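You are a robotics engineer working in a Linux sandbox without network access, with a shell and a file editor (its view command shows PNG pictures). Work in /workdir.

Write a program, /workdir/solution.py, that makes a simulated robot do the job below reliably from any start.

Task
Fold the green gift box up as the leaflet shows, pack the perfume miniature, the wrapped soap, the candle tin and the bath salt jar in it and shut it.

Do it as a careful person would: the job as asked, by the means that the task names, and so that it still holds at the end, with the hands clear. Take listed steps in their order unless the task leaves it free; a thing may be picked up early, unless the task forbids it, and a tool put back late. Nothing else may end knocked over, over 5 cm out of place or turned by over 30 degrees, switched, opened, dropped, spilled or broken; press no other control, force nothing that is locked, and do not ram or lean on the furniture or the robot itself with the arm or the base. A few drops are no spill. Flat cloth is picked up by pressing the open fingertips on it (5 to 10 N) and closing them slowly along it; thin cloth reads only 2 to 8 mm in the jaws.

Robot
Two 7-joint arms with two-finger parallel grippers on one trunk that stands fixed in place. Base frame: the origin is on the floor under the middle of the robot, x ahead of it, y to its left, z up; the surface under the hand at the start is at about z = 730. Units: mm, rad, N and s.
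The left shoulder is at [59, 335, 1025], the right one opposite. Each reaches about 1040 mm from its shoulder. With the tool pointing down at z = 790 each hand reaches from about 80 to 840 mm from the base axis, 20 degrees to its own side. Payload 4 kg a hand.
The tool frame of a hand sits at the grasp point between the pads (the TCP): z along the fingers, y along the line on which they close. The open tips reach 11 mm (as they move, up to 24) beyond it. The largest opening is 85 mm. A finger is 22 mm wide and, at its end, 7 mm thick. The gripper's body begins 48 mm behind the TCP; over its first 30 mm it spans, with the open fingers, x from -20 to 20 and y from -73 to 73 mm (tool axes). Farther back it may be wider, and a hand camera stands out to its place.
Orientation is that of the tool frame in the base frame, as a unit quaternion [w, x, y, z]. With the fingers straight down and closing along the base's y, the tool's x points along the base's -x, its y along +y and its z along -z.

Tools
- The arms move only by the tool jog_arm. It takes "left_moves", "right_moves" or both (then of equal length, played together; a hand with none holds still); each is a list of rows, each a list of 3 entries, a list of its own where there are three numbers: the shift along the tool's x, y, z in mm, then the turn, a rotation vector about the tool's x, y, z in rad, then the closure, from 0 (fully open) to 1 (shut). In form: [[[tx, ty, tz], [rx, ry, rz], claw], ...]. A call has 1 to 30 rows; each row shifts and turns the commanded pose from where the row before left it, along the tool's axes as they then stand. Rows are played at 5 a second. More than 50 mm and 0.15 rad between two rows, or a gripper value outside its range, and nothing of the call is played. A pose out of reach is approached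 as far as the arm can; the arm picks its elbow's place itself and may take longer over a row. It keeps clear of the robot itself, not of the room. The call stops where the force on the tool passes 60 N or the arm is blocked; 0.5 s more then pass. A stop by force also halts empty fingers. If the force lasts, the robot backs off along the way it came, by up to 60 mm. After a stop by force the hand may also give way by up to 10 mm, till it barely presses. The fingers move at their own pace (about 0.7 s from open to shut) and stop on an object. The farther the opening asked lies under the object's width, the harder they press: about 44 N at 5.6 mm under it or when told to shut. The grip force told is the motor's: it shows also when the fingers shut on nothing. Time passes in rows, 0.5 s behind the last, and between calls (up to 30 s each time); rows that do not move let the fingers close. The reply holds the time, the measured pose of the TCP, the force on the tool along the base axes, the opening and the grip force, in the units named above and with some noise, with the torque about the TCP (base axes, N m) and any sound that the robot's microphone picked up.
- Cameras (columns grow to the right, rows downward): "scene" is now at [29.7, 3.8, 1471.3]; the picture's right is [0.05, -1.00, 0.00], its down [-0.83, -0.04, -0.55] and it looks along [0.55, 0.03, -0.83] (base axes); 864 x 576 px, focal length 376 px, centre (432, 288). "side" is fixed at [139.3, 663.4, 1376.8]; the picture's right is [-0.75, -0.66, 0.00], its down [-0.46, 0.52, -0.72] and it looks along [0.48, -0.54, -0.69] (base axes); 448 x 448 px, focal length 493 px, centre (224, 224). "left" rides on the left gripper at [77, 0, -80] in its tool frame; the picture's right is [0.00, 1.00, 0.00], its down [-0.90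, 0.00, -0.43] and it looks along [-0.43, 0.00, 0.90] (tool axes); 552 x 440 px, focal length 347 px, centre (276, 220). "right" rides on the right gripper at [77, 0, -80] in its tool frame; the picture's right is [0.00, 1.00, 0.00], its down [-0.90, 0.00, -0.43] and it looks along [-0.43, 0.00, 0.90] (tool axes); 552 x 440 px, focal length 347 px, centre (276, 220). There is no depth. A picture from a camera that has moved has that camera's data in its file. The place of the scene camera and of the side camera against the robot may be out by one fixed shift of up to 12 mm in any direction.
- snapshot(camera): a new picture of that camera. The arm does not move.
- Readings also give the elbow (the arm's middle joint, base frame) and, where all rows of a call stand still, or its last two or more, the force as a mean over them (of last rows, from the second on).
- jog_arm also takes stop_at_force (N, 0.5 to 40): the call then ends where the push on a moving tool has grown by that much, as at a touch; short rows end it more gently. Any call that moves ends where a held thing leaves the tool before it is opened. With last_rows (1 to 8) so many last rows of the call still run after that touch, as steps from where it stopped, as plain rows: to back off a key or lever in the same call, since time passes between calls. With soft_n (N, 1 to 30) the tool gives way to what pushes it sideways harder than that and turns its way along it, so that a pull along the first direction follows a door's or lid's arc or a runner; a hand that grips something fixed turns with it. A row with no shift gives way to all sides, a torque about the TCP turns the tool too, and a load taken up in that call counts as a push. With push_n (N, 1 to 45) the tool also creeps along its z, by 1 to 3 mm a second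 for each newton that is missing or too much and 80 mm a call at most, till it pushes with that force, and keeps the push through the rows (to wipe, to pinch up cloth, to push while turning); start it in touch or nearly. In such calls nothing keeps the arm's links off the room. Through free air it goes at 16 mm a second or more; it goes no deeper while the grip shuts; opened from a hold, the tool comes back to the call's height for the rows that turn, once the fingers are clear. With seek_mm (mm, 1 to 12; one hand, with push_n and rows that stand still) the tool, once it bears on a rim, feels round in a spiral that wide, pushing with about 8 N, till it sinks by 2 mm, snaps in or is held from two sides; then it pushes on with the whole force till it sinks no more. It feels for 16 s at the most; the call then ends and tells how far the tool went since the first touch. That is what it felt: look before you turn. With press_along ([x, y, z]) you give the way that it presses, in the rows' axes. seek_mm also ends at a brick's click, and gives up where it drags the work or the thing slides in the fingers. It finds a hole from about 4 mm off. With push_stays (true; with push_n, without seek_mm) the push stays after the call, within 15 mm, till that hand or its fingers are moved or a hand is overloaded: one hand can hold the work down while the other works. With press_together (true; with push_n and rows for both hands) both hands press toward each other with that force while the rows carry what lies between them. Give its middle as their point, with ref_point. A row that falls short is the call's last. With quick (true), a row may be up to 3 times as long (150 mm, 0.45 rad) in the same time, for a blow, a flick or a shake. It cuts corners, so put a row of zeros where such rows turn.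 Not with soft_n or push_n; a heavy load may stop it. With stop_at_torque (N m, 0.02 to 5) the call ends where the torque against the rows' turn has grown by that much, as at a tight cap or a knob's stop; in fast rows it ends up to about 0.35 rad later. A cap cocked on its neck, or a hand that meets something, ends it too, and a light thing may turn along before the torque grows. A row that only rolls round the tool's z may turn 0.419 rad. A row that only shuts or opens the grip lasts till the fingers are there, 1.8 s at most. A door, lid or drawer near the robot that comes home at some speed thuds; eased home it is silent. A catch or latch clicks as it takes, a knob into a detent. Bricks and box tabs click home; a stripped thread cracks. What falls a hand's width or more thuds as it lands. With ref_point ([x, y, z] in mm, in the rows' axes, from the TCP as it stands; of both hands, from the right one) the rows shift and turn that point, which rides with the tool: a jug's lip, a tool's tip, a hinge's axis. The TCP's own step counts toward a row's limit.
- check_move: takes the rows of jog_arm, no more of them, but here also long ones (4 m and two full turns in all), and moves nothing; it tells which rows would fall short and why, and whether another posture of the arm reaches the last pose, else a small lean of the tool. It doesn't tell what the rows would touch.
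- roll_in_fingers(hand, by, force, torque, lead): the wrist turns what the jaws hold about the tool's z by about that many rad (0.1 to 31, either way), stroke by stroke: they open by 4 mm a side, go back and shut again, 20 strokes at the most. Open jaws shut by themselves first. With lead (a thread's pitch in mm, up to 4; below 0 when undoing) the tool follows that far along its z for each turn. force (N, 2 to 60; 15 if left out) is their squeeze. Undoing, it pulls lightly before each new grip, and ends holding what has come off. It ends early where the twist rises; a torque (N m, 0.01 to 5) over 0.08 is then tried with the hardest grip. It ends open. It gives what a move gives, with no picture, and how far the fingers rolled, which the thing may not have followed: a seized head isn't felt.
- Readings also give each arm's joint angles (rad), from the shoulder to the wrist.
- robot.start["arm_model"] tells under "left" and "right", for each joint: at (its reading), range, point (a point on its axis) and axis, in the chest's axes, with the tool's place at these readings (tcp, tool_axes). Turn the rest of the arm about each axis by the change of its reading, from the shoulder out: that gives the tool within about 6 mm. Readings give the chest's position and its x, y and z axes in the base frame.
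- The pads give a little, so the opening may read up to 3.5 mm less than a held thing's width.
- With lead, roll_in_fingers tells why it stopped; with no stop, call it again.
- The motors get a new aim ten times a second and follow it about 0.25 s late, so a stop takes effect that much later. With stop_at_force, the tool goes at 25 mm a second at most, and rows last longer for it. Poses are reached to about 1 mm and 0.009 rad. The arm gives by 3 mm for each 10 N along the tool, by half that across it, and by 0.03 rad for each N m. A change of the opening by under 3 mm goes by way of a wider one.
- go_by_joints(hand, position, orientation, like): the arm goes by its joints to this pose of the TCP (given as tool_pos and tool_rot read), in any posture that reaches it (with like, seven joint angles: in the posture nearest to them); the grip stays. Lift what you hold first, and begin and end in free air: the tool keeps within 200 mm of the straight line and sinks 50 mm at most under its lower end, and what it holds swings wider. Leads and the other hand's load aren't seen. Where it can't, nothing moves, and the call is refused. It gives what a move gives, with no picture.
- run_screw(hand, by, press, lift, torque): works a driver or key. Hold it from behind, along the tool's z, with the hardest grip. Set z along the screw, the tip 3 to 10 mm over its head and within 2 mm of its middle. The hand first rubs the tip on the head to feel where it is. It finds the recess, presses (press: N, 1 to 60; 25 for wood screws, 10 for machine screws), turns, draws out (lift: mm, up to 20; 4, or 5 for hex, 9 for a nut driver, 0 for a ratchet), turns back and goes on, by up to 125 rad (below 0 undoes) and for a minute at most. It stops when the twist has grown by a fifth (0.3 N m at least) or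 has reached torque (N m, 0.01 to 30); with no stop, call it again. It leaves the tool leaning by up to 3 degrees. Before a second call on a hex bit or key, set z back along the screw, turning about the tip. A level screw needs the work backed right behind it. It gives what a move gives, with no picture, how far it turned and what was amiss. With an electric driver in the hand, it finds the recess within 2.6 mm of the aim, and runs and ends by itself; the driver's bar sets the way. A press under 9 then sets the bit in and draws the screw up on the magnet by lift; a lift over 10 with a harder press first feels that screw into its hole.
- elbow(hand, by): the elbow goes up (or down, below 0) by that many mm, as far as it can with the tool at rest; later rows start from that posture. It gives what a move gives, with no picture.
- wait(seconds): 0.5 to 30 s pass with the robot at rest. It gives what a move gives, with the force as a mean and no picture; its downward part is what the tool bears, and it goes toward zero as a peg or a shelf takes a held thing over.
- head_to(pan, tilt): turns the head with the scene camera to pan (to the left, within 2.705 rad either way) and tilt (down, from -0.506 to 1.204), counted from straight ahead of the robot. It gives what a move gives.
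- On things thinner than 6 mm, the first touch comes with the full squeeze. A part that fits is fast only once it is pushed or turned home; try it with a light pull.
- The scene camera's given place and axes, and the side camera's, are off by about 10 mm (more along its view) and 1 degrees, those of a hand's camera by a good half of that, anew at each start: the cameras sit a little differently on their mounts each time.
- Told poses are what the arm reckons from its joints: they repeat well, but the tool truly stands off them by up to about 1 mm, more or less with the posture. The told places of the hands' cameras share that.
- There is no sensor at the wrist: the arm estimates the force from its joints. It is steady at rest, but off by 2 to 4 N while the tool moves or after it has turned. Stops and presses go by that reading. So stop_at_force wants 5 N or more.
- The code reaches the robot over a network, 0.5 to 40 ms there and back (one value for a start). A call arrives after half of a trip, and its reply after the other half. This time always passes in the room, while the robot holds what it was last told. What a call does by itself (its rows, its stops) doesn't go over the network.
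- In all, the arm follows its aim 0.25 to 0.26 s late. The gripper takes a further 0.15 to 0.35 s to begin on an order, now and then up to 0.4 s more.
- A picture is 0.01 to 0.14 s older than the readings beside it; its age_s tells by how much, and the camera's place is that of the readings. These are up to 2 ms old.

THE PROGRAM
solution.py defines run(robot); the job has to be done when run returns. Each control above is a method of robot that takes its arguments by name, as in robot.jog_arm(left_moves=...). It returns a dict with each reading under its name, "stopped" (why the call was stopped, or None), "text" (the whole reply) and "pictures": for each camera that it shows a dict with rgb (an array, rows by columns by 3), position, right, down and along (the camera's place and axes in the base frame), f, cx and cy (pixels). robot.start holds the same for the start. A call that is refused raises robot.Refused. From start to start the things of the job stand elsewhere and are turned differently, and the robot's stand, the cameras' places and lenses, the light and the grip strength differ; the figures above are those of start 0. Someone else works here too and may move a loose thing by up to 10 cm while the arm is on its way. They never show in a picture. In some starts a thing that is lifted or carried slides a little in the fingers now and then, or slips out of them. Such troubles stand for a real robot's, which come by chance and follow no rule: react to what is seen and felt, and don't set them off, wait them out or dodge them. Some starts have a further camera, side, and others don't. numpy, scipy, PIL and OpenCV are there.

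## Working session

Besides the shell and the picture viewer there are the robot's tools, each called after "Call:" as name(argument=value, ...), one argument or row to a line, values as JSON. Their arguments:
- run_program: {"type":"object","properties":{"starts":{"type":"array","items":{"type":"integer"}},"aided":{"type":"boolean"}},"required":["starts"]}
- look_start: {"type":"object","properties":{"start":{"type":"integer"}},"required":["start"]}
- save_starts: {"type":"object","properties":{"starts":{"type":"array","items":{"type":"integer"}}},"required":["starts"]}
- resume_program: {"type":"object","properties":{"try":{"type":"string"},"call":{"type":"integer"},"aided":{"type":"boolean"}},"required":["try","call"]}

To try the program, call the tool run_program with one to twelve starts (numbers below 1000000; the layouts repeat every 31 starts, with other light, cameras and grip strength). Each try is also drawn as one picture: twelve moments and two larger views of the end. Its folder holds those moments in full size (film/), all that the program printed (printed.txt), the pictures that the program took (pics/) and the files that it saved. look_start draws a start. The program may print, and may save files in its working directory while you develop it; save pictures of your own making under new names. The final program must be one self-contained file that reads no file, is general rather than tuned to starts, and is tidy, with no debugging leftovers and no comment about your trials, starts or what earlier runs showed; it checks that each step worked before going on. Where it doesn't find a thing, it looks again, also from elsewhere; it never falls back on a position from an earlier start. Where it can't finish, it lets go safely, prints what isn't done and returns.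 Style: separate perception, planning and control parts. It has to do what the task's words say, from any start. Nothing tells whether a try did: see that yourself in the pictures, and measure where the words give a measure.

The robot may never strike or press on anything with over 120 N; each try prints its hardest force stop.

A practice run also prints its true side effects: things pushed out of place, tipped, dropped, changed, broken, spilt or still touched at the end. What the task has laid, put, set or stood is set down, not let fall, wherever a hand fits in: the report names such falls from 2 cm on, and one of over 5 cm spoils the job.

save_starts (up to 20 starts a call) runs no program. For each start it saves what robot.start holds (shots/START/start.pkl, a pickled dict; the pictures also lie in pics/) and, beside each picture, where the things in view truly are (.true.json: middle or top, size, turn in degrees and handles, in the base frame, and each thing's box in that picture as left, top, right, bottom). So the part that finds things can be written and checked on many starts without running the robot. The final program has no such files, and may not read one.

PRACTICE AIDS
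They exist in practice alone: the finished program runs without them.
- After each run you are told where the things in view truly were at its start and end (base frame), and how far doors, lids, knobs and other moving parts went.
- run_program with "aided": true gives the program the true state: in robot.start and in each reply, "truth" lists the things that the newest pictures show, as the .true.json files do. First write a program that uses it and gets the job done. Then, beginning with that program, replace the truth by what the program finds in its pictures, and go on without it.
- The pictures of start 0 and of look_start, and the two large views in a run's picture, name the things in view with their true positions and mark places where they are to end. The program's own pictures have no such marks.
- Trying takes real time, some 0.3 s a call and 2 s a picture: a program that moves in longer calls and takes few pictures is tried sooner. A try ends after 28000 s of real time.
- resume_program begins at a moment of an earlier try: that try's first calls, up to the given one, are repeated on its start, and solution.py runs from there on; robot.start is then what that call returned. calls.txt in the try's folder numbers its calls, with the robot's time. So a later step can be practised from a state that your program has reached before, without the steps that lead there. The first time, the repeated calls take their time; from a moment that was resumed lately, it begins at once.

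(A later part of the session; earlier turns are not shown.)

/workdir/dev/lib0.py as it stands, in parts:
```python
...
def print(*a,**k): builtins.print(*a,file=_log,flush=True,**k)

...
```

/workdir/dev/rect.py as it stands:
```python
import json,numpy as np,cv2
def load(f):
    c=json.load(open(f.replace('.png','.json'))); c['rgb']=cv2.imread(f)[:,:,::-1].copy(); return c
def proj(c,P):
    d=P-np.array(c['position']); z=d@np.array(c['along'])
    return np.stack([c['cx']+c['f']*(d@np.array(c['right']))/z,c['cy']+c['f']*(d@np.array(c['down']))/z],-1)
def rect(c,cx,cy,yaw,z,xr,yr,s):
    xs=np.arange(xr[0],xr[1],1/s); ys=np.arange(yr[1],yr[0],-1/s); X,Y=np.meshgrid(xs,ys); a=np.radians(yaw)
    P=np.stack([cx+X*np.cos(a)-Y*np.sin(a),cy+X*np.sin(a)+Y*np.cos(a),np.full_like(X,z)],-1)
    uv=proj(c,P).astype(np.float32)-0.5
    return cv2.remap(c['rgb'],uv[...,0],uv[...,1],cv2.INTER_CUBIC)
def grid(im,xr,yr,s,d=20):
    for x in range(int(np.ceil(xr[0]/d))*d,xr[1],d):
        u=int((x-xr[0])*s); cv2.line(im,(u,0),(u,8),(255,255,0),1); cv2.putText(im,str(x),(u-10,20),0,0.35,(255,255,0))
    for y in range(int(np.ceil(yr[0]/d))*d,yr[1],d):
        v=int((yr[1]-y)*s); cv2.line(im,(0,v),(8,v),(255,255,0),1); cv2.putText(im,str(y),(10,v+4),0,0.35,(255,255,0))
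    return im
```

```bash
cd /workdir && cat runs/019_start22/log.txt 2>/dev/null | cut -c1-170 | head -60; for r in 016 017 018 020 021 022 036; do echo "## $r"; tail -n +1 runs/${r}_start22/solution.py | grep -n "^def run" ; cat runs/${r}_start22/log.txt 2>/dev/null| cut -c1-170 | head -50; done
```

```text
135      t104 box 400,163,731 -74 t0 Ls=79 Rs=141 Lfe=-29 Rfe=-33 Lbe=-29 Rbe=-33 WT=1 |l -7.1,3.7,7.4 F-3,-1,42 |r 87.3,0.7,19.9 F2,1,1 
held     t115 box 400,163,731 -74 t0 Ls=79 Rs=141 Lfe=-29 Rfe=-33 Lbe=-29 Rbe=-33 WT=1 |l -7.1,3.6,7.4 F-3,-1,42 |r 87.1,0.6,19.8 F2,1,1 
held     t125 box 399,163,731 -74 t0 Ls=79 Rs=141 Lfe=-29 Rfe=-33 Lbe=-29 Rbe=-33 WT=1 |l -7.2,3.7,7.4 F-3,-1,42 |r 87.1,0.6,19.8 F2,1,1 
rest     t127 box 399,163,731 -74 t0 Ls=79 Rs=81 Lfe=-29 Rfe=-33 Lbe=-29 Rbe=-33 WT=1 |l -7.2,3.7,7.4 F-4,-2,41 |r 127.8,-0.3,28.8 F-1,1,-2 
cyc      t130 box 399,163,731 -74 t0 Ls=79 Rs=81 Lfe=-29 Rfe=-33 Lbe=-29 Rbe=-33 WT=1 |l -7.2,3.7,7.4 F-3,-1,42 |r 127.9,-0.4,29.0 F-0,2,-1 
cyc      t134 box 399,163,731 -74 t0 Ls=79 Rs=81 Lfe=-29 Rfe=-33 Lbe=-29 Rbe=-33 WT=1 |l -7.1,3.6,7.4 F-4,-1,42 |r 128.2,-0.3,28.9 F-3,1,-1 
cyc      t138 box 399,163,731 -74 t0 Ls=79 Rs=81 Lfe=-29 Rfe=-33 Lbe=-29 Rbe=-33 WT=1 |l -7.1,3.6,7.4 F-3,-1,42 |r 128.3,-0.4,29.0 F-1,2,-2 
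cyc      t142 box 399,163,731 -74 t0 Ls=79 Rs=81 Lfe=-29 Rfe=-33 Lbe=-29 Rbe=-33 WT=1 |l -7.1,3.6,7.4 F-2,-1,41 |r 128.7,-0.9,28.4 F-1,1,-2 
ov150    t144 box 399,163,731 -74 t0 Ls=79 Rs=158 Lfe=-29 Rfe=-70 Lbe=-29 Rbe=-69 WT=1 |l -7.1,3.6,7.3 F-3,-1,43 |r 81.4,-0.8,13.1 F5,-2,12 
rest     t145 box 399,163,731 -74 t0 Ls=79 Rs=84 Lfe=-29 Rfe=-34 Lbe=-29 Rbe=-34 WT=1 |l -7.1,3.6,7.4 F-3,-0,43 |r 128.7,-0.6,29.2 F-1,3,-2 
ov160    t147 box 399,163,731 -74 t0 Ls=79 Rs=161 Lfe=-29 Rfe=-78 Lbe=-29 Rbe=-78 WT=1 |l -7.1,3.6,7.4 F-3,-1,41 |r 79.5,-0.6,12.3 F6,-5,23 
rest     t149 box 399,163,731 -74 t0 Ls=79 Rs=87 Lfe=-29 Rfe=-37 Lbe=-29 Rbe=-37 WT=1 |l -7.2,3.7,7.4 F-4,-2,43 |r 129.4,-1.0,28.6 F-2,2,-2 
ov170    t151 box 399,163,731 -74 t0 Ls=79 Rs=162 Lfe=-29 Rfe=-79 Lbe=-29 Rbe=-79 WT=1 |l -7.2,3.7,7.3 F-3,-2,41 |r 79.4,-0.4,11.6 F9,-10,34 
rest     t153 box 399,163,731 -74 t0 Ls=79 Rs=90 Lfe=-29 Rfe=-39 Lbe=-29 Rbe=-39 WT=1 |l -7.2,3.7,7.4 F-4,-2,43 |r 128.3,-0.8,28.3 F-0,2,-2 
ov178    t154 box 400,163,731 -74 t0 Ls=78 Rs=162 Lfe=-29 Rfe=-79 Lbe=-29 Rbe=-79 WT=1 |l -7.2,3.7,7.3 F-4,-0,43 |r 78.2,-0.1,11.5 F9,-14,47 
rest     t156 box 400,163,731 -74 t0 Ls=78 Rs=92 Lfe=-29 Rfe=-41 Lbe=-29 Rbe=-41 WT=1 |l -7.3,3.7,7.4 F-4,-1,44 |r 129.0,-0.8,29.1 F-3,2,-1 
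## 016
161:def run(robot):
ear      t139 box 398,165,732 -74 t0 Ls=78 Lfe=145 Lbe=-29 WT=1 |l -10.5,169.8,5.0 F0,-1,18 |r -70.1,-56.4,8.2 F-1,1,-1 
rest     t141 box 398,165,732 -74 t0 Ls=78 Lfe=73 Lbe=-29 WT=1 |l -10.6,169.8,5.1 F1,-1,18 |r -85.5,-102.8,7.6 F-2,2,-2 
ear      t155 box 398,160,731 -76 t0 Ls=71 Rs=78 Lfe=73 Rfe=75 Lbe=169 Rbe=74 WT=1 |l -72.1,55.1,2.8 F2,2,2 |r 45.2,1.2,6.5 F5,-3,22 
rest     t156 box 399,161,731 -76 t0 Ls=71 Rs=78 Rfe=75 Lbe=86 Rbe=74 WT=1 |l -86.8,101.2,2.9 F2,-2,6 |r 44.9,1.6,6.5 F4,-2,22 
end      t166 box 398,161,731 -76 t0 Ls=71 Rs=78 Lfe=73 Lbe=85 Rbe=74 WT=1 |l -21.8,49.1,6.5 F-2,-0,30 |r 20.5,-175.1,110.3 F-2,2,-1 
[-0.3, 0.96, -0.613, 1.709, 0.206, 0.874, -1.058] [1.154, 0.564, -0.031, 1.726, 0.024, 0.85, -0.92]
## 017
161:def run(robot):
(array([444.2, 207.1, 784.6]), array([[ 0.7,  0.7, -0.3],
       [ 0.6, -0.7, -0.3],
       [-0.4, -0. , -0.9]])) [-28.6  47.9  32.9]
hold     t172 box 397,161,731 -76 t0 Ls=71 Rs=78 Lfe=73 Rfe=75 Lbe=85 Rbe=74 WT=1 |l -23.0,26.3,6.9 F-1,-1,36 |r 24.1,-171.6,110.3 F-2,2,-2 
in       t176 box 397,161,731 -76 t0 Ls=71 Rs=78 Lfe=73 Rfe=75 Lbe=85 Rbe=74 WT=1 |l -23.0,26.4,6.9 F-1,-0,36 |r 9.7,-168.2,0.3 F-2,-4,3 
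arc10    t177 box 397,161,731 -76 t0 Ls=71 Rs=78 Lfe=73 Rfe=75 Lbe=85 Rbe=74 FW=6 WT=3 IW=3 |l -23.1,26.4,6.9 F-1,0,36 |r 9.9,-166.8,12.2 F-2,-4,-3 
arc20    t178 box 397,161,731 -76 t0 Ls=71 Rs=78 Lfe=73 Rfe=75 Lbe=85 Rbe=74 FW=11 WT=8 IW=7 |l -23.1,26.5,6.9 F-2,0,36 |r 10.0,-163.4,25.4 F-3,-5,-2 
arc30    t180 box 397,161,731 -76 t0 Ls=71 Rs=78 Lfe=73 Rfe=75 Lbe=85 Rbe=74 FW=18 WT=12 IW=10 |l -23.1,26.4,6.8 F-2,1,36 |r 9.7,-157.3,38.0 F-1,-6,-1 
arc40    t181 box 397,161,731 -76 t0 Ls=71 Rs=78 Lfe=73 Rfe=75 Lbe=85 Rbe=74 FW=28 WT=12 IW=11 |l -23.1,26.5,6.8 F-2,2,36 |r 9.9,-149.6,50.0 F-1,-6,2 
arc50    t182 box 397,161,731 -76 t0 Ls=71 Rs=78 Lfe=73 Rfe=75 Lbe=85 Rbe=74 FW=39 WT=14 IW=12 |l -23.1,26.5,6.8 F-3,1,36 |r 9.9,-137.8,59.5 F-2,-4,1 
arc60    t184 box 397,161,731 -76 t0 Ls=71 Rs=77 Lfe=73 Rfe=77 Lbe=85 Rbe=74 FW=52 WT=11 IW=10 |l -23.1,26.5,6.8 F-3,2,36 |r 9.7,-125.4,66.4 F-3,-1,-1 
arc70    t185 box 397,161,731 -76 t0 Ls=71 Rs=76 Lfe=78 Rfe=80 Lbe=85 Rbe=74 FW=63 WT=10 IW=9 |l -23.1,26.5,6.8 F-3,2,36 |r 9.5,-112.6,71.4 F-2,-2,-0 
off      t187 box 397,161,731 -76 t0 Ls=71 Rs=76 Lfe=73 Rfe=75 Lbe=85 Rbe=74 FW=28 WT=1 IW=1 |l -23.1,26.5,6.8 F-3,2,36 |r 9.6,-174.2,65.2 F-1,3,-2 
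## 018
161:def run(robot):
ready    t193 box 397,162,731 -76 t0 Ls=71 Rs=76 Lfe=73 Rfe=75 Lbe=85 Rbe=74 FW=28 WT=1 IW=1 |l -23.3,26.5,6.7 F-2,2,37 |r 5.4,-189.8,27.3 F-3,2,-1 w34 
up       t196 box 397,162,731 -76 t0 Ls=71 Rs=75 Lfe=89 Rfe=89 Lbe=85 Rbe=74 FW=88 WT=6 IW=5 |l -23.3,26.5,6.7 F-1,2,37 |r 5.6,-103.1,63.7 F-2,-1,-2 w34 
over     t197 box 397,162,731 -76 t0 Ls=71 Rs=74 Lfe=113 Rfe=122 Lbe=85 Rbe=74 FW=97 WT=12 IW=9 |l -23.3,26.5,6.7 F-1,2,37 |r 5.3,-81.1,63.0 F-2,-1,-1 w34 
over     t198 box 397,162,731 -76 t0 Ls=69 Rs=73 Lfe=125 Rfe=136 Lbe=85 Rbe=74 FW=100 WT=19 IW=13 |l -23.3,26.5,6.7 F-1,2,37 |r 5.2,-67.7,57.7 F-2,1,5 w36 
over     t200 box 397,162,731 -76 t0 Ls=68 Rs=73 Lfe=123 Rfe=135 Lbe=85 Rbe=74 FW=100 WT=30 IW=12 |l -23.3,26.5,6.7 F-1,2,37 |r 4.1,-63.3,44.8 F-1,1,5 w37 
w34      t201 box 397,162,731 -76 t0 Ls=67 Rs=72 Lfe=118 Rfe=130 Lbe=85 Rbe=74 FW=99 WT=34 IW=11 |l -23.3,26.5,6.7 F-2,2,36 |r 3.6,-58.8,39.2 F-2,2,4 w38 
w34      t202 box 397,162,731 -76 t0 Ls=66 Rs=71 Lfe=122 Rfe=134 Lbe=85 Rbe=74 FW=100 WT=36 IW=11 |l -23.3,26.5,6.7 F-1,1,37 |r 3.4,-58.2,31.2 F-0,0,5 w39 
w30      t204 box 397,162,731 -76 t0 Ls=65 Rs=71 Lfe=129 Rfe=143 Lbe=85 Rbe=74 FW=102 WT=39 IW=10 |l -23.3,26.5,6.7 F-1,1,37 |r 3.6,-61.1,24.7 F-3,-0,8 w34 
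w24      t205 box 397,162,731 -76 t0 Ls=65 Rs=70 Lfe=122 Rfe=128 Lbe=85 Rbe=74 FW=99 WT=41 IW=12 |l -23.3,26.5,6.7 F-1,1,36 |r 3.4,-62.8,24.0 F0,1,13 w34 
w17      t206 box 397,162,731 -76 t0 Ls=65 Rs=70 Lfe=118 Rfe=115 Lbe=85 Rbe=74 FW=96 WT=44 IW=12 |l -23.3,26.5,6.7 F-1,1,36 |r 3.3,-64.5,24.2 F1,2,18 w33 
w10      t207 box 397,162,731 -76 t0 Ls=66 Rs=71 Lfe=111 Rfe=107 Lbe=85 Rbe=74 FW=89 WT=54 IW=13 |l -23.3,26.5,6.7 F-1,0,36 |r 3.0,-67.9,22.2 F1,1,17 w33 
w4       t213 box 397,162,731 -76 t0 Ls=67 Rs=71 Lfe=111 Rfe=107 Lbe=85 Rbe=74 FW=88 WT=56 IW=13 |l -23.4,26.4,6.7 F-2,1,36 |r 3.2,-68.4,21.4 F1,1,16 w33 
open     t215 box 397,162,731 -76 t0 Ls=68 Rs=72 Lfe=117 Rfe=119 Lbe=85 Rbe=74 FW=97 WT=46 IW=5 |l -23.4,26.4,6.7 F-2,2,37 |r 2.5,-66.7,26.0 F-1,2,3 w39 
## 020
161:def run(robot):
150      t104 box 400,163,731 -74 t0 Ls=79 Rs=159 Lfe=-29 Rfe=-71 Lbe=-29 Rbe=-71 WT=1 |l -7.1,3.7,7.4 F-3,-1,42 |r 80.6,0.6,13.4 F6,-3,11 
held     t113 box 400,163,731 -74 t0 Ls=79 Rs=160 Lfe=-29 Rfe=-76 Lbe=-29 Rbe=-76 WT=1 |l -7.3,3.8,7.4 F-3,-1,42 |r 80.4,0.7,12.9 F6,-2,10 
rest     t114 box 400,163,731 -74 t0 Ls=79 Rs=95 Lfe=-29 Rfe=-43 Lbe=-29 Rbe=-43 WT=1 |l -7.3,3.8,7.4 F-4,-1,42 |r 127.8,0.3,29.2 F-2,2,-2 
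dn       t116 box 400,163,731 -74 t0 Ls=79 Rs=159 Lfe=-29 Rfe=-74 Lbe=-29 Rbe=-74 WT=1 |l -7.3,3.8,7.4 F-3,-0,42 |r 80.7,1.0,12.9 F6,-2,12 
cyc      t118 box 400,163,731 -74 t0 Ls=79 Rs=95 Lfe=-29 Rfe=-43 Lbe=-29 Rbe=-43 WT=1 |l -7.3,3.8,7.4 F-3,-1,42 |r 128.1,0.2,29.0 F-1,2,-1 
dn       t120 box 400,163,731 -74 t0 Ls=79 Rs=159 Lfe=-29 Rfe=-73 Lbe=-29 Rbe=-73 WT=1 |l -7.3,3.8,7.4 F-3,-2,41 |r 80.6,0.6,13.2 F5,-2,11 
cyc      t122 box 400,163,731 -74 t0 Ls=79 Rs=95 Lfe=-29 Rfe=-43 Lbe=-29 Rbe=-43 WT=1 |l -7.3,3.8,7.4 F-3,-2,42 |r 128.2,0.3,29.2 F-1,1,-2 
dn       t124 box 400,163,731 -74 t0 Ls=79 Rs=159 Lfe=-29 Rfe=-73 Lbe=-29 Rbe=-73 WT=1 |l -7.3,3.8,7.4 F-3,-1,41 |r 80.7,0.4,12.9 F6,-1,12 
cyc      t126 box 400,163,731 -74 t0 Ls=79 Rs=95 Lfe=-29 Rfe=-43 Lbe=-29 Rbe=-43 WT=1 |l -7.3,3.8,7.4 F-4,-2,43 |r 127.8,1.2,28.7 F-3,2,-2 
165      t128 box 400,163,731 -74 t0 Ls=79 Rs=162 Lfe=-29 Rfe=-79 Lbe=-29 Rbe=-79 WT=1 |l -7.3,3.8,7.3 F-3,-1,42 |r 77.8,1.9,12.0 F9,-9,33 
held     t137 box 400,164,731 -74 t0 Ls=79 Rs=162 Lfe=-29 Rfe=-79 Lbe=-29 Rbe=-79 WT=1 |l -7.4,4.0,7.3 F-3,-1,43 |r 77.5,2.3,12.0 F8,-8,31 
rest     t138 box 400,164,731 -74 t0 Ls=79 Rs=97 Lfe=-29 Rfe=-45 Lbe=-29 Rbe=-45 WT=1 |l -7.5,4.1,7.4 F-4,-0,42 |r 127.7,0.8,29.0 F-2,1,-1 
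## 021
176:def run(robot):
held     t109 box 400,163,731 -74 t0 Ls=79 Rs=159 Lfe=-29 Rfe=-74 Lbe=-29 Rbe=-74 WT=1 |l -7.2,3.8,7.4 F-2,-1,42 |r 82.6,0.9,12.3 F7,-2,9 
rest     t110 box 400,163,731 -74 t0 Ls=79 Rs=93 Lfe=-29 Rfe=-40 Lbe=-29 Rbe=-40 WT=1 |l -7.2,3.8,7.4 F-3,-1,44 |r 127.9,0.2,29.5 F-2,2,-2 
held     t129 box 399,164,731 -74 t0 Ls=160 Rs=93 Lfe=-78 Rfe=-40 Lbe=-78 Rbe=-40 WT=1 |l -82.0,0.1,11.6 F-12,-2,18 |r 6.5,2.4,7.9 F2,-2,28 
rest     t131 box 399,164,731 -74 t0 Ls=93 Rs=93 Lfe=-42 Rfe=-40 Lbe=-42 Rbe=-40 WT=1 |l -126.3,-0.1,28.7 F-1,1,1 |r 6.4,2.5,7.9 F3,-3,29 
ear      t145 box 399,163,731 -75 t0 Ls=88 Rs=92 Lfe=-42 Rfe=-40 Lbe=156 Rbe=-40 WT=1 |l -72.1,55.7,10.5 F0,1,-0 |r 39.8,1.8,6.5 F1,0,20 
rest     t147 box 399,163,731 -75 t0 Ls=87 Rs=92 Rfe=-40 Lbe=78 Rbe=-40 WT=1 |l -86.6,102.3,10.2 F-1,2,0 |r 39.8,1.8,6.5 F1,-0,19 
ear      t159 box 398,162,731 -75 t0 Ls=87 Rs=87 Lfe=-42 Rfe=-40 Lbe=78 Rbe=151 |l -42.3,39.9,7.1 F0,-1,21 |r 71.7,57.6,11.4 F-2,3,-2 
rest     t161 box 398,162,731 -75 t0 Ls=87 Rs=86 Lfe=-42 Lbe=78 Rbe=76 |l -42.3,39.9,7.1 F0,-2,21 |r 87.2,104.2,11.2 F-1,1,-1 
ear      t171 box 399,163,731 -75 t0 Ls=87 Rs=88 Lfe=-42 Rfe=152 Lbe=78 Rbe=76 WT=1 |l -42.9,40.4,7.1 F-2,-0,21 |r 72.5,-54.8,10.9 F-2,2,-3 
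rest     t172 box 399,163,731 -75 t0 Ls=87 Rs=87 Lfe=-42 Rfe=79 Lbe=78 Rbe=76 WT=1 |l -42.9,40.4,7.1 F-2,-1,20 |r 87.6,-101.7,10.8 F-3,2,-2 
ear      t188 box 413,171,731 -77 t0 Ls=93 Lfe=95 Lbe=78 WT=1 Fl=1 |l -14.5,177.6,5.2 F-1,7,16 |r -74.9,-66.8,10.9 F-4,-12,3 
rest     t189 box 412,171,732 -77 t0 Ls=92 Lfe=50 Lbe=78 WT=1 Fl=1 |l -14.7,177.0,5.1 F-1,7,16 |r -85.1,-101.8,11.1 F-2,2,-1 
ready    t198 box 409,171,731 -77 t0 Ls=92 Rs=87 Lfe=50 Lbe=78 Rbe=75 WT=1 |l -20.1,50.0,6.7 F-0,-1,30 |r 1.1,-174.2,111.2 F-2,2,-2 
## 022
176:def run(robot):
ear      t209 box 409,171,731 -77 t0 Ls=85 Rs=87 Lfe=151 Lbe=78 Rbe=75 WT=1 |l -18.2,37.7,6.7 F-1,-3,30 |r -72.0,-56.8,15.9 F-1,2,-2 
rest     t212 box 409,171,731 -77 t0 Ls=84 Rs=87 Lfe=80 Lbe=78 Rbe=75 WT=1 |l -18.1,37.8,6.7 F-2,-2,30 |r -85.5,-103.0,11.4 F-1,1,-1 
in       t220 box 409,171,731 -76 t0 Ls=84 Rs=87 Lfe=80 Rfe=79 Lbe=78 Rbe=75 |l -18.2,37.9,6.7 F-1,-2,29 |r -0.8,-168.3,0.2 F-2,-6,3 
arc      t224 box 409,171,731 -76 t0 Ls=84 Rs=84 Lfe=82 Rfe=82 Lbe=78 Rbe=75 FW=52 WT=11 IW=10 |l -18.3,38.3,6.7 F-2,-1,29 |r -0.7,-125.1,67.2 F-1,-3,0 
up       t226 box 409,171,731 -76 t0 Ls=84 Rs=84 Lfe=89 Rfe=89 Lbe=78 Rbe=75 FW=86 WT=6 IW=5 |l -18.3,38.3,6.7 F-1,-1,28 |r -0.4,-88.6,64.4 F-2,-0,-0 
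b45      t227 box 409,171,731 -76 t0 Ls=83 Rs=84 Lfe=109 Rfe=113 Lbe=78 Rbe=75 FW=92 WT=28 IW=12 |l -18.1,38.3,6.7 F-1,-1,28 |r -1.1,-66.2,64.7 F-2,-5,-1 
b60      t228 box 409,171,731 -76 t0 Ls=83 Rs=84 Lfe=109 Rfe=113 Lbe=78 Rbe=75 FW=92 WT=43 IW=12 |l -18.0,38.3,6.7 F-0,-1,28 |r -1.3,-60.6,59.2 F-3,-2,1 
b75      t229 box 409,171,731 -76 t0 Ls=83 Rs=84 Lfe=109 Rfe=113 Lbe=78 Rbe=75 FW=92 WT=57 IW=12 |l -18.0,38.3,6.7 F-0,-1,28 |r -1.3,-56.6,52.6 F-2,-2,2 
b90      t230 box 409,171,731 -76 t0 Ls=83 Rs=84 Lfe=107 Rfe=109 Lbe=78 Rbe=75 FW=92 WT=69 IW=15 |l -18.0,38.4,6.7 F-1,-1,28 |r -1.6,-45.0,45.9 F-2,-2,3 
b105     t231 box 409,171,731 -76 t0 Ls=84 Rs=84 Lfe=107 Rfe=107 Lbe=78 Rbe=75 FW=92 WT=69 IW=20 |l -18.1,38.5,6.8 F-1,0,27 |r -2.7,-35.9,42.8 F-1,-6,10 
b120     t232 box 409,171,731 -76 t0 Ls=84 Rs=84 Lfe=106 Rfe=106 Lbe=78 Rbe=75 FW=92 WT=66 IW=30 |l -18.0,38.5,6.8 F-1,2,32 |r -3.1,-35.0,40.5 F-0,-2,15 
b135     t234 box 409,171,731 -76 t0 Ls=85 Rs=85 Lfe=102 Rfe=102 Lbe=78 Rbe=75 FW=91 WT=53 IW=60 |l -18.0,38.5,6.8 F-0,-0,27 |r -3.4,-36.5,35.1 F-0,1,18 
b150     t235 box 409,171,731 -76 t0 Ls=88 Rs=88 Lfe=89 Rfe=89 Lbe=78 Rbe=75 FW=87 WT=85 IW=56 |l -18.2,38.5,6.8 F-2,0,30 |r -1.6,-41.8,22.7 F-1,3,7 
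b165     t236 box 409,171,731 -76 t0 Ls=89 Rs=89 Lfe=89 Rfe=89 Lbe=78 Rbe=75 FW=88 WT=91 IW=68 |l -18.1,38.4,6.7 F-1,-1,29 |r -1.5,-48.1,16.2 F-4,7,1 
b180     t237 box 409,171,731 -76 t0 Ls=89 Rs=89 Lfe=89 Rfe=89 Lbe=78 Rbe=75 FW=88 WT=91 IW=68 |l -18.1,38.3,6.7 F-0,-1,29 |r -1.5,-48.7,16.2 F-4,14,0 
push     t238 box 409,171,731 -76 t0 Ls=89 Rs=89 Lfe=89 Rfe=89 Lbe=78 Rbe=75 FW=88 WT=91 IW=69 |l -18.0,37.9,6.7 F-0,-2,30 |r -1.4,-49.2,16.3 F-5,17,1 
push     t239 box 408,170,731 -76 t0 Ls=89 Rs=89 Lfe=89 Rfe=89 Lbe=78 Rbe=75 FW=88 WT=90 IW=69 |l -17.8,37.0,6.8 F-1,-3,28 |r -1.1,-50.3,16.3 F-5,18,3 
push     t240 box 407,170,731 -76 t0 Ls=89 Rs=89 Lfe=89 Rfe=89 Lbe=78 Rbe=75 FW=88 WT=90 IW=71 |l -17.9,35.6,6.7 F-0,-5,31 |r -1.1,-51.9,16.3 F-3,20,3 
off      t242 box 407,170,731 -76 t0 Ls=89 Rs=89 Lfe=89 Rfe=89 Lbe=78 Rbe=75 FW=87 WT=89 IW=61 |l -17.8,35.6,7.0 F-1,1,29 |r -1.6,-44.0,14.1 F-1,-9,1 
## 036
235:def run(robot):
held     t360 box 406,174,732 -76 t0 Lbe=78 Rbe=75 Fl=97 |l -1.0,267.0,23.4 F-2,7,1 |r -4.1,171.4,7.5 F4,-5,35 
rest     t362 box 406,174,732 -76 t0 Lbe=78 Rbe=75 Fl=52 |l -0.9,288.3,22.7 F-3,2,1 |r -4.1,171.5,7.6 F4,-5,34 
ear      t389 box 403,171,731 -76 t0 Lbe=167 Rbe=75 WT=88 |l -77.1,51.0,17.0 F-0,2,1 |r 20.0,-12.0,7.4 F1,-0,24 
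rest     t391 box 403,171,731 -76 t0 Lbe=97 Rbe=75 WT=88 |l -77.0,97.0,13.8 F-2,1,0 |r 20.1,-11.9,7.4 F0,-1,25 
ear      t410 box 402,171,731 -76 t0 Lbe=97 Rbe=162 WT=88 |l -20.4,-11.6,7.0 F-1,0,26 |r 76.2,51.0,16.7 F-2,3,0 
rest     t412 box 402,171,731 -76 t0 Lbe=97 Rbe=94 WT=88 |l -20.4,-11.6,7.0 F-1,0,27 |r 75.9,97.0,13.4 F-3,1,-1 
hold     t430 box 402,171,731 -76 t0 Lbe=97 Rbe=94 WT=88 Fl=51 |l -1.2,283.3,111.3 F-2,1,1 |r 9.0,-19.8,8.1 F1,-3,34 
4/12/138 a=1 t436 box 402,171,731 -76 t0 Rbe=94 WT=88 Fl=17 |l -1.0,257.8,42.7 F-1,2,0 |r 9.0,-19.8,8.1 F1,-3,34 
10/26/139 a=0 t437 box 402,171,731 -76 t0 Rbe=94 WT=88 Fl=17 |l -1.3,236.9,89.8 F-3,2,1 |r 9.0,-19.8,8.1 F1,-2,35 
16/40/140 a=0 t438 box 402,171,731 -76 t0 Lbe=97 Rbe=94 WT=88 |l -0.7,202.1,128.8 F-3,1,2 |r 9.0,-19.8,8.1 F0,-2,35 
off a=0  t442 box 402,171,731 -76 t0 Rbe=94 WT=88 Fl=17 |l -0.9,284.1,18.5 F-3,0,-1 |r 9.0,-19.8,8.1 F1,-1,34 
0/15/143 a=1 t443 box 402,171,731 -76 t0 Rbe=94 WT=88 Fl=17 |l -1.3,263.2,16.2 F-2,1,1 |r 9.0,-19.7,8.1 F1,-2,35 
20/22/143 a=0 t444 box 402,171,731 -76 t0 Rbe=94 WT=88 Fl=17 |l -1.0,229.1,88.1 F-2,2,1 |r 9.0,-19.7,8.1 F2,-2,35 
48/42/120 a=0 t446 box 402,171,731 -76 t0 Lbe=97 Rbe=94 WT=88 |l -0.3,113.8,150.6 F-1,2,1 |r 8.9,-19.6,8.2 F2,-1,35 
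70/52/115 a=0 t448 box 402,171,731 -76 t0 Lbe=97 Rbe=94 WT=88 |l 0.2,39.8,137.1 F-3,1,-0 |r 8.9,-19.6,8.2 F1,-1,35 
45/40/118 a=0 t449 box 402,171,731 -76 t0 Lbe=97 Rbe=94 WT=88 |l 0.0,125.5,146.4 F-2,1,0 |r 8.9,-19.6,8.2 F0,-1,35 
20/22/150 a=0 t451 box 402,172,731 -76 t0 Rbe=94 WT=88 Fl=17 |l -0.5,234.6,89.3 F-1,2,1 |r 8.9,-19.6,8.2 F1,-0,34 
stage1 a=1 t453 box 402,171,731 -76 t0 Rbe=94 WT=88 Fl=17 |l -0.5,235.8,89.3 F-1,2,1 |r 9.0,-19.8,61.2 F0,1,-1 
stop     t457 box 402,171,731 -76 t0 WT=88 Fl=17 |l -0.6,235.6,89.3 F-2,2,2 |r 9.3,-88.7,12.9 F-1,0,0 
32/26/143 a=1 t459 box 402,171,731 -76 t0 WT=88 Fl=17 |l -0.4,197.0,118.4 F-2,1,0 |r 9.3,-88.6,12.9 F-1,-1,-0 
50/42/118 a=0 t460 box 402,171,731 -76 t0 Lbe=97 Rbe=94 WT=88 |l -0.1,108.8,149.7 F-2,3,2 |r 9.3,-88.7,12.9 F-0,-0,-0 
68/55/95 a=0 t462 box 402,171,731 -76 t0 Lbe=97 Rbe=94 WT=88 |l -0.0,50.7,117.6 F-3,1,2 |r 9.3,-88.6,12.9 F-0,-1,0 
82/62/75 a=0 t463 box 402,171,731 -76 t0 Lbe=97 Rbe=94 WT=88 |l 0.1,33.0,85.4 F-2,1,2 |r 9.3,-88.6,12.9 F0,1,-0 
86/72/72 a=0 t464 box 402,171,731 -76 t0 Lbe=97 Rbe=94 WT=88 |l -0.5,23.3,68.9 F-2,-0,1 |r 9.3,-88.6,13.0 F-1,1,-1 
86/80/70 a=0 t466 box 402,171,731 -76 t0 Lbe=97 Rbe=94 WT=88 |l -0.3,21.7,59.7 F-2,2,-1 |r 9.3,-88.6,13.0 F-0,0,-1 
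up a=0   t468 box 402,171,731 -76 t0 Lbe=97 Rbe=94 WT=88 |l -0.3,21.7,59.5 F-2,3,0 |r -1.1,-110.8,60.2 F-0,-0,0 
tuck a=0 t469 box 402,171,731 -76 t0 Lbe=97 Rbe=94 WT=88 |l -0.3,21.8,59.6 F-1,2,2 |r -1.0,-73.3,54.0 F-2,-0,0 
86/88/70 a=0 t470 box 402,171,731 -76 t0 Lbe=97 Rbe=94 WT=88 |l -0.4,20.0,49.7 F-2,1,2 |r -1.1,-73.6,54.1 F-2,0,-2 
out a=0  t472 box 402,171,731 -76 t0 Lbe=97 Rbe=94 WT=88 |l -0.5,20.1,49.8 F-2,2,-0 |r -1.6,-120.4,56.9 F0,1,-0 
90/90/80 a=0 t473 box 402,171,731 -76 t0 Lbe=97 Rbe=94 WT=88 |l 0.0,7.0,40.0 F-2,4,1 |r -1.6,-120.2,56.8 F0,0,0 
92/90/100 a=0 t474 box 402,171,731 -76 t0 Lbe=97 Rbe=94 WT=88 |l -0.1,-14.0,31.3 F-3,1,0 |r -1.6,-120.2,56.8 F-0,-0,0 
held a=0 t480 box 402,171,731 -76 t0 Lbe=97 Rbe=94 WT=88 |l -0.1,-13.8,31.4 F-3,2,1 |r -1.6,-120.2,56.8 F0,-0,0 
off a=0  t481 box 402,171,731 -76 t0 Lbe=97 Rbe=94 WT=88 |l 0.1,-14.3,33.8 F-2,2,-0 |r -1.6,-120.1,56.8 F0,0,0 
off a=0  t482 box 402,171,731 -76 t0 Lbe=97 Rbe=94 WT=88 |l -0.5,-13.2,44.1 F-2,1,2 |r -1.6,-120.2,56.8 F-0,-1,1 
off a=0  t483 box 402,171,731 -76 t0 Lbe=97 Rbe=94 WT=88 |l -0.3,-13.5,54.4 F-1,1,1 |r -1.6,-120.2,56.8 F-1,-0,1 
off a=0  t486 box 402,171,731 -76 t0 Lbe=97 Rbe=94 WT=88 |l -0.2,-14.2,144.4 F-3,1,0 |r -1.6,-120.2,56.8 F-0,1,-1 
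wait a=0 t491 box 402,171,731 -76 t0 Lbe=97 Rbe=94 WT=88 |l -0.3,-14.3,144.0 F-2,1,1 |r -1.6,-120.2,56.8 F-1,1,-1 
wait a=0 t497 box 402,171,731 -76 t0 Lbe=97 Rbe=94 WT=88 |l -0.3,-14.3,144.0 F-1,2,1 |r -1.6,-120.2,56.8 F-2,0,-1 
```

View /workdir/runs/041_start22/film.png

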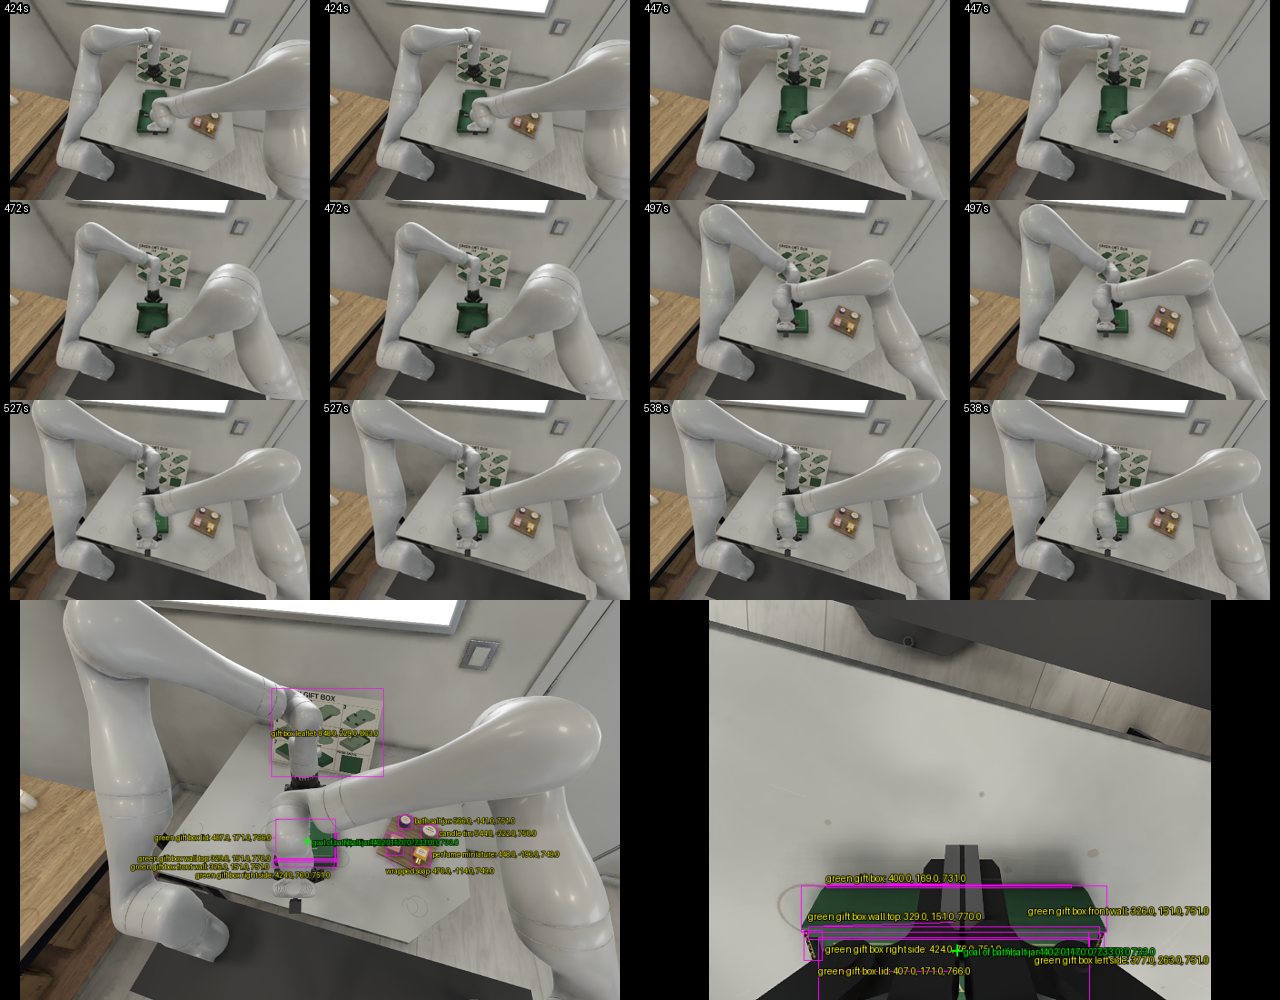

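```bash
cd /workdir && for r in 023 024 025; do echo "## $r"; cat runs/${r}_start22/log.txt 2>/dev/null| cut -c1-170 | head -50; done; cat dev/tops.py
```

```text
## 023
-46,14   t244 box 407,170,731 -76 t0 Ls=89 Rs=89 Lfe=89 Rfe=89 Lbe=78 Rbe=75 FW=88 WT=89 IW=65 |l -18.0,38.3,6.9 F-1,-2,30 |r -1.0,-44.9,15.0 F-0,2,1 
-50,15   t245 box 407,170,731 -76 t0 Ls=89 Rs=89 Lfe=89 Rfe=89 Lbe=78 Rbe=75 FW=88 WT=89 IW=70 |l -17.9,38.3,6.9 F-1,-4,30 |r -0.3,-47.7,15.3 F-2,7,-2 
-53,17   t246 box 407,170,731 -76 t0 Ls=89 Rs=89 Lfe=89 Rfe=89 Lbe=78 Rbe=75 FW=88 WT=89 IW=72 |l -17.9,38.3,6.9 F-0,-4,30 |r -0.0,-49.4,16.6 F-4,10,-3 
-56,19   t247 box 407,170,731 -76 t0 Ls=89 Rs=89 Lfe=89 Rfe=89 Lbe=78 Rbe=75 FW=88 WT=89 IW=72 |l -17.9,38.3,6.9 F0,-4,30 |r 0.6,-50.7,18.9 F-4,11,-3 
-59,21   t248 box 407,170,731 -76 t0 Ls=89 Rs=89 Lfe=89 Rfe=89 Lbe=78 Rbe=75 FW=88 WT=89 IW=72 |l -17.9,38.3,6.9 F-0,-4,30 |r 0.8,-51.7,21.1 F-2,13,-3 
-62,22   t249 box 407,170,731 -76 t0 Ls=89 Rs=89 Lfe=89 Rfe=89 Lbe=78 Rbe=75 FW=88 WT=88 IW=73 |l -18.0,38.0,6.9 F-1,-4,30 |r 0.9,-52.4,22.6 F-2,16,-3 
-65,22   t250 box 406,170,731 -77 t0 Ls=89 Rs=89 Lfe=89 Rfe=89 Lbe=78 Rbe=75 FW=88 WT=88 IW=74 |l -17.8,37.4,6.8 F-1,-5,30 |r 0.6,-53.3,22.8 F-3,19,-3 
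-66,19   t251 box 406,170,731 -77 t0 Ls=89 Rs=89 Lfe=89 Rfe=89 Lbe=78 Rbe=75 FW=88 WT=87 IW=75 |l -17.8,37.1,6.8 F-1,-6,31 |r 0.5,-53.6,22.8 F-2,19,2 
-66,16   t252 box 406,170,731 -77 t0 Ls=89 Rs=89 Lfe=89 Rfe=89 Lbe=78 Rbe=75 FW=88 WT=87 IW=75 |l -17.8,37.1,6.8 F-1,-6,31 |r 0.4,-53.8,22.8 F0,15,7 
-66,13   t253 box 405,170,731 -77 t0 Ls=89 Rs=89 Lfe=89 Rfe=89 Lbe=78 Rbe=75 FW=88 WT=87 IW=75 |l -17.8,37.1,6.8 F-1,-6,31 |r 0.4,-53.9,22.8 F2,15,12 
-66,10   t254 box 405,170,731 -77 t0 Ls=89 Rs=89 Lfe=89 Rfe=89 Lbe=78 Rbe=75 FW=88 WT=87 IW=75 |l -17.9,37.0,6.8 F-1,-6,31 |r 0.1,-53.5,21.6 F3,15,14 
off      t255 box 405,170,731 -77 t0 Ls=89 Rs=89 Lfe=89 Rfe=89 Lbe=78 Rbe=75 FW=87 WT=86 IW=65 |l -17.9,37.1,7.1 F-0,-2,30 |r -1.3,-45.2,16.0 F1,-4,-0 
## 024
low      t246 box 407,170,731 -76 t0 Ls=89 Rs=89 Lfe=89 Lbe=78 Rbe=75 FW=87 WT=88 IW=62 |l -17.8,38.6,6.8 F-4,-2,47 |r -3.3,-40.1,11.7 F1,-6,9 
-46,4    t246 box 407,170,731 -76 t0 Ls=89 Rs=89 Lfe=89 Lbe=78 Rbe=75 FW=88 WT=88 IW=66 |l -17.9,38.7,6.7 F-2,-3,46 |r -2.2,-42.9,10.5 F-2,1,6 
-50,5    t247 box 407,170,731 -76 t0 Ls=89 Rs=89 Lfe=89 Lbe=78 Rbe=75 FW=88 WT=89 IW=70 |l -17.8,38.6,6.7 F-2,-2,47 |r -1.3,-45.3,9.6 F-4,2,3 
-54,6    t248 box 407,170,731 -76 t0 Ls=89 Rs=89 Lfe=89 Lbe=78 Rbe=75 FW=88 WT=89 IW=71 |l -17.7,38.6,6.6 F-3,-6,49 |r -0.6,-46.6,9.6 F-3,9,0 
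-58,7    t249 box 407,170,731 -76 t0 Ls=89 Rs=89 Lfe=89 Lbe=78 Rbe=75 FW=88 WT=88 IW=73 |l -17.7,38.6,6.6 F-4,-8,50 |r -0.3,-47.3,10.2 F-4,15,-2 
-62,8    t250 box 407,170,731 -76 t0 Ls=89 Rs=89 Lfe=89 Lbe=78 Rbe=75 FW=88 WT=83 IW=81 |l -17.8,38.6,6.7 F-4,-11,47 |r 0.5,-49.3,12.2 F-4,17,-4 
-66,9    t251 box 407,170,731 -76 t0 Ls=89 Rs=89 Lfe=89 Lbe=78 Rbe=75 FW=88 WT=78 IW=90 |l -17.8,38.5,6.7 F-4,-12,48 |r 1.1,-51.7,13.2 F-4,20,-5 
-70,11   t252 box 407,170,731 -76 t0 Ls=89 Rs=89 Lfe=89 Lbe=78 Rbe=75 FW=89 WT=72 IW=100 |l -17.8,38.5,6.7 F-3,-14,49 |r 1.4,-54.2,14.0 F-3,22,-6 
-74,11   t253 box 406,170,731 -77 t0 Ls=89 Rs=89 Lfe=90 Lbe=78 Rbe=75 FW=90 WT=70 IW=109 |l -17.6,38.1,6.8 F-3,-16,49 |r 1.2,-57.9,15.3 F-4,23,-4 
-78,11   t254 box 406,170,731 -77 t0 Ls=89 Rs=89 Lfe=90 Lbe=78 Rbe=75 FW=90 WT=71 IW=109 |l -17.6,38.1,6.9 F-5,-19,50 |r 1.2,-57.9,15.4 F-4,29,-7 
-82,11   t255 box 406,170,731 -77 t0 Ls=89 Rs=89 Lfe=90 Lbe=78 Rbe=75 FW=90 WT=71 IW=109 |l -17.5,38.0,6.9 F-5,-21,49 |r 1.2,-58.0,15.4 F-6,34,-8 
off      t256 box 406,170,731 -77 t0 Ls=89 Rs=89 Lfe=90 Lbe=78 Rbe=75 FW=90 WT=75 IW=104 |l -17.4,38.2,7.0 F-2,0,43 |r 0.6,-42.6,9.7 F2,-12,-2 
## 025
top      t262 box 407,170,731 -77 t0 Ls=89 Rs=89 Lfe=90 Lbe=78 Rbe=75 FW=89 WT=77 IW=102 |l -18.6,38.7,6.7 F-2,-5,45 |r 0.3,-73.4,42.7 F-2,1,0 
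top      t263 box 407,170,731 -77 t0 Ls=89 Rs=89 Lfe=90 Lbe=78 Rbe=75 FW=91 WT=81 IW=98 |l -18.6,38.7,6.7 F-2,-5,46 |r 0.2,-72.1,41.9 F1,-0,7 ['heard: click, click']
top      t264 box 407,170,731 -77 t0 Ls=89 Rs=89 Lfe=90 Lbe=78 Rbe=75 FW=91 WT=85 IW=94 |l -18.7,38.8,6.7 F-2,-5,45 |r 0.2,-71.8,41.0 F4,-2,16 
top      t265 box 407,170,731 -77 t0 Ls=89 Rs=89 Lfe=90 Lbe=78 Rbe=75 FW=91 WT=88 IW=90 |l -18.7,38.9,6.7 F-2,-4,45 |r 0.1,-71.7,40.7 F5,-4,25 
in       t282 box 408,171,732 -77 t0 Ls=89 Rs=89 Lbe=78 Rbe=75 Fl=1 |l -4.8,196.7,7.6 F-0,-2,37 |r 132.4,196.4,0.5 F8,-0,5 
arc      t286 box 408,171,732 -77 t0 Ls=89 Rs=89 Lbe=78 Rbe=75 Fl=1 |l -4.9,196.7,7.6 F-0,-2,36 |r 110.1,196.3,24.4 F-2,2,-2 
off      t287 box 408,171,732 -77 t0 Ls=89 Rs=89 Lbe=78 Rbe=75 Fl=1 |l -4.9,196.7,7.6 F-1,-3,36 |r 139.1,196.3,24.8 F-2,2,-2 
80       t290 box 408,171,732 -77 t0 Ls=89 Rs=89 Lbe=78 Rbe=75 Fl=1 |l -4.9,196.6,7.6 F-1,-3,36 |r 103.8,196.1,19.8 F-1,0,-1 
held     t295 box 408,171,732 -77 t0 Ls=89 Rs=89 Lbe=78 Rbe=75 Fl=1 |l -4.9,196.6,7.6 F-1,-3,37 |r 81.2,196.1,5.4 F-4,1,-1 
rest     t297 box 408,171,732 -77 t0 Ls=89 Rs=89 Lbe=78 Rbe=75 Fl=1 |l -4.9,196.6,7.6 F0,-2,38 |r 122.8,195.8,23.6 F-0,1,-0 
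in       t311 box 407,173,732 -76 t0 Ls=89 Rs=89 Lbe=78 Rbe=75 Fl=1 |l -131.6,197.1,0.4 F-12,2,3 |r 8.8,198.9,7.7 F2,-3,33 
arc      t315 box 407,173,732 -76 t0 Ls=89 Rs=89 Lbe=78 Rbe=75 Fl=1 |l -109.9,197.2,25.4 F-2,0,-1 |r 8.8,199.0,7.7 F2,-3,32 
off      t316 box 407,173,732 -76 t0 Ls=89 Rs=89 Lbe=78 Rbe=75 Fl=1 |l -138.5,196.1,25.6 F-0,1,-1 |r 8.8,199.0,7.7 F3,-3,32 
80       t319 box 407,173,732 -76 t0 Ls=89 Rs=89 Lbe=78 Rbe=75 Fl=1 |l -103.5,197.0,21.2 F-1,1,0 |r 8.7,199.1,7.7 F3,-2,32 
held     t324 box 407,173,732 -76 t0 Ls=89 Rs=89 Lbe=78 Rbe=75 Fl=1 |l -80.4,197.3,6.9 F-1,-1,0 |r 8.7,199.1,7.7 F2,-3,33 
rest     t326 box 407,173,732 -76 t0 Ls=89 Rs=89 Lbe=78 Rbe=75 Fl=1 |l -123.2,196.9,23.7 F-1,1,1 |r 8.7,199.1,7.7 F3,-3,32 
in       t346 box 404,171,732 -77 t0 Ls=89 Rs=89 Lbe=78 Rbe=75 Fl=6 |l -0.1,298.0,2.8 F1,15,-1 |r -5.2,169.9,7.8 F2,-3,33 
arc      t350 box 403,171,732 -77 t0 Ls=89 Rs=89 Lbe=78 Rbe=75 Fl=69 |l 0.1,280.0,28.7 F-0,9,4 |r -5.3,169.8,7.8 F1,-3,33 
off      t351 box 403,171,732 -77 t0 Ls=89 Rs=89 Lbe=78 Rbe=75 Fl=32 |l 0.3,303.8,24.2 F-2,1,2 |r -5.3,169.8,7.8 F1,-3,34 
80       t354 box 403,171,732 -77 t0 Ls=89 Rs=89 Lbe=78 Rbe=75 Fl=89 |l 0.3,271.5,21.0 F-0,6,1 |r -5.0,170.8,7.8 F2,-2,34 
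held     t359 box 403,171,732 -77 t0 Ls=89 Rs=89 Lbe=78 Rbe=75 Fl=161 |l -0.0,250.0,9.7 F-3,5,5 |r -5.1,170.8,7.8 F2,-2,34 
rest     t360 box 403,171,732 -77 t0 Ls=89 Rs=89 Lbe=78 Rbe=75 Fl=89 |l -0.6,288.4,22.7 F-2,1,1 |r -5.1,170.8,7.8 F2,-2,35 
end      t362 box 399,167,732 -77 t0 Ls=89 Rs=89 Lbe=78 Rbe=75 Fl=89 |l 6.0,285.1,110.1 F-4,1,1 |r 7.0,158.2,108.7 F0,0,-1 
import sys; sys.path.insert(0,'dev')
from rect import *
def top(s,sc=0.25):
    c=load(f'shots/{s}/pics/000_scene.png')
    # image: up = +x, left = +y
    im=rect(c,0,0,-90,730,(-750,750),(100,1300),sc).copy()
    for x in range(200,1300,200):
        v=int((1300-x)*sc); cv2.line(im,(0,v),(6,v),(255,255,0)); cv2.putText(im,str(x),(7,v+3),0,0.3,(255,255,0))
    for y in range(-600,700,200):
        u=int((750-y)*sc); cv2.line(im,(u,im.shape[0]-6),(u,im.shape[0]),(255,255,0)); cv2.putText(im,str(y),(u-10,im.shape[0]-8),0,0.3,(255,255,0))
    cv2.putText(im,str(s),(170,16),0,0.6,(255,0,0),2)
    return im
for k,S in enumerate((range(16),range(16,31))):
    ims=[top(s) for s in S]; ims+=[ims[0]*0]*(16-len(ims))
    cv2.imwrite(f'v/tops{k}.png',np.vstack([np.hstack(ims[i:i+4]) for i in range(0,16,4)])[:,:,::-1])
```

```bash
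cd /workdir && cat > dev/lay.py <<'E'
import json,glob,numpy as np
L={}
for s in range(31):
    T={}
    for f in sorted(glob.glob(f'/workdir/shots/{s}/pics/*.true.json')):
        for t in json.load(open(f))['things']: T[t['name']]=t
    g=lambda n:(T[n]['centre'][:2]+[T[n]['yaw']]) if n in T else None
    L[s]={n:g(n) for n in('green gift box','goods board','gift box leaflet','perfume miniature','wrapped soap','candle tin','bath salt jar')}
    if __name__=='__main__':print(s,*[np.array(L[s][n],int).tolist() if L[s][n] else None for n in('green gift box','goods board','gift box leaflet')],[n for n in T if 'gift' not in n and n not in L[s]])
json.dump(L,open('/workdir/dev/lay.json','w'))
E
python3 dev/lay.py; ls v
```

```text
0 [542, 140, 79] [509, -124, 51] None []
1 [487, 192, 47] [522, -164, 176] None []
2 [658, 52, 102] None None []
3 [609, 97, -39] [545, -165, -103] None []
4 [428, 234, -113] [580, -167, 33] None []
5 [359, 200, -92] [535, -138, -6] None []
6 [395, 207, -26] None [805, 280, -92] []
7 [610, 54, -125] [442, -275, 0] None []
8 [600, 75, -109] [484, -194, -46] None []
9 [568, 151, -90] [435, -215, 75] None []
10 [514, 169, -16] None None []
11 [513, 201, -7] [470, -129, -123] None []
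12 [619, 81, -37] [372, -220, -14] None []
13 [645, 67, -10] None None []
14 [582, -10, -111] [373, -221, 156] None []
15 [449, 257, -65] [605, -196, -90] None []
16 [611, 226, -41] [495, -170, -39] None []
17 [625, 83, -148] [396, -117, 159] None []
18 [613, 75, -128] None None []
19 [603, 121, -31] [360, -214, -21] None []
20 [616, 8, -25] [495, -284, -100] None []
21 [603, -65, -56] [404, -331, -34] None []
22 [383, 244, -58] [505, -168, 75] [848, 229, -90] []
23 [401, 235, 4] [475, -162, -78] None []
24 [626, 190, -21] [488, -127, -36] None []
25 [523, 9, -81] [405, -261, 110] None []
26 [436, 199, 41] None None []
27 [458, 185, -18] [461, -84, -116] None []
28 [552, 28, -107] [374, -179, -86] None []
29 [502, 196, -57] None None []
30 [513, 194, -35] [397, -135, 105] None []
a.png
m.png
scenes.png
tops0.png
tops1.png
```

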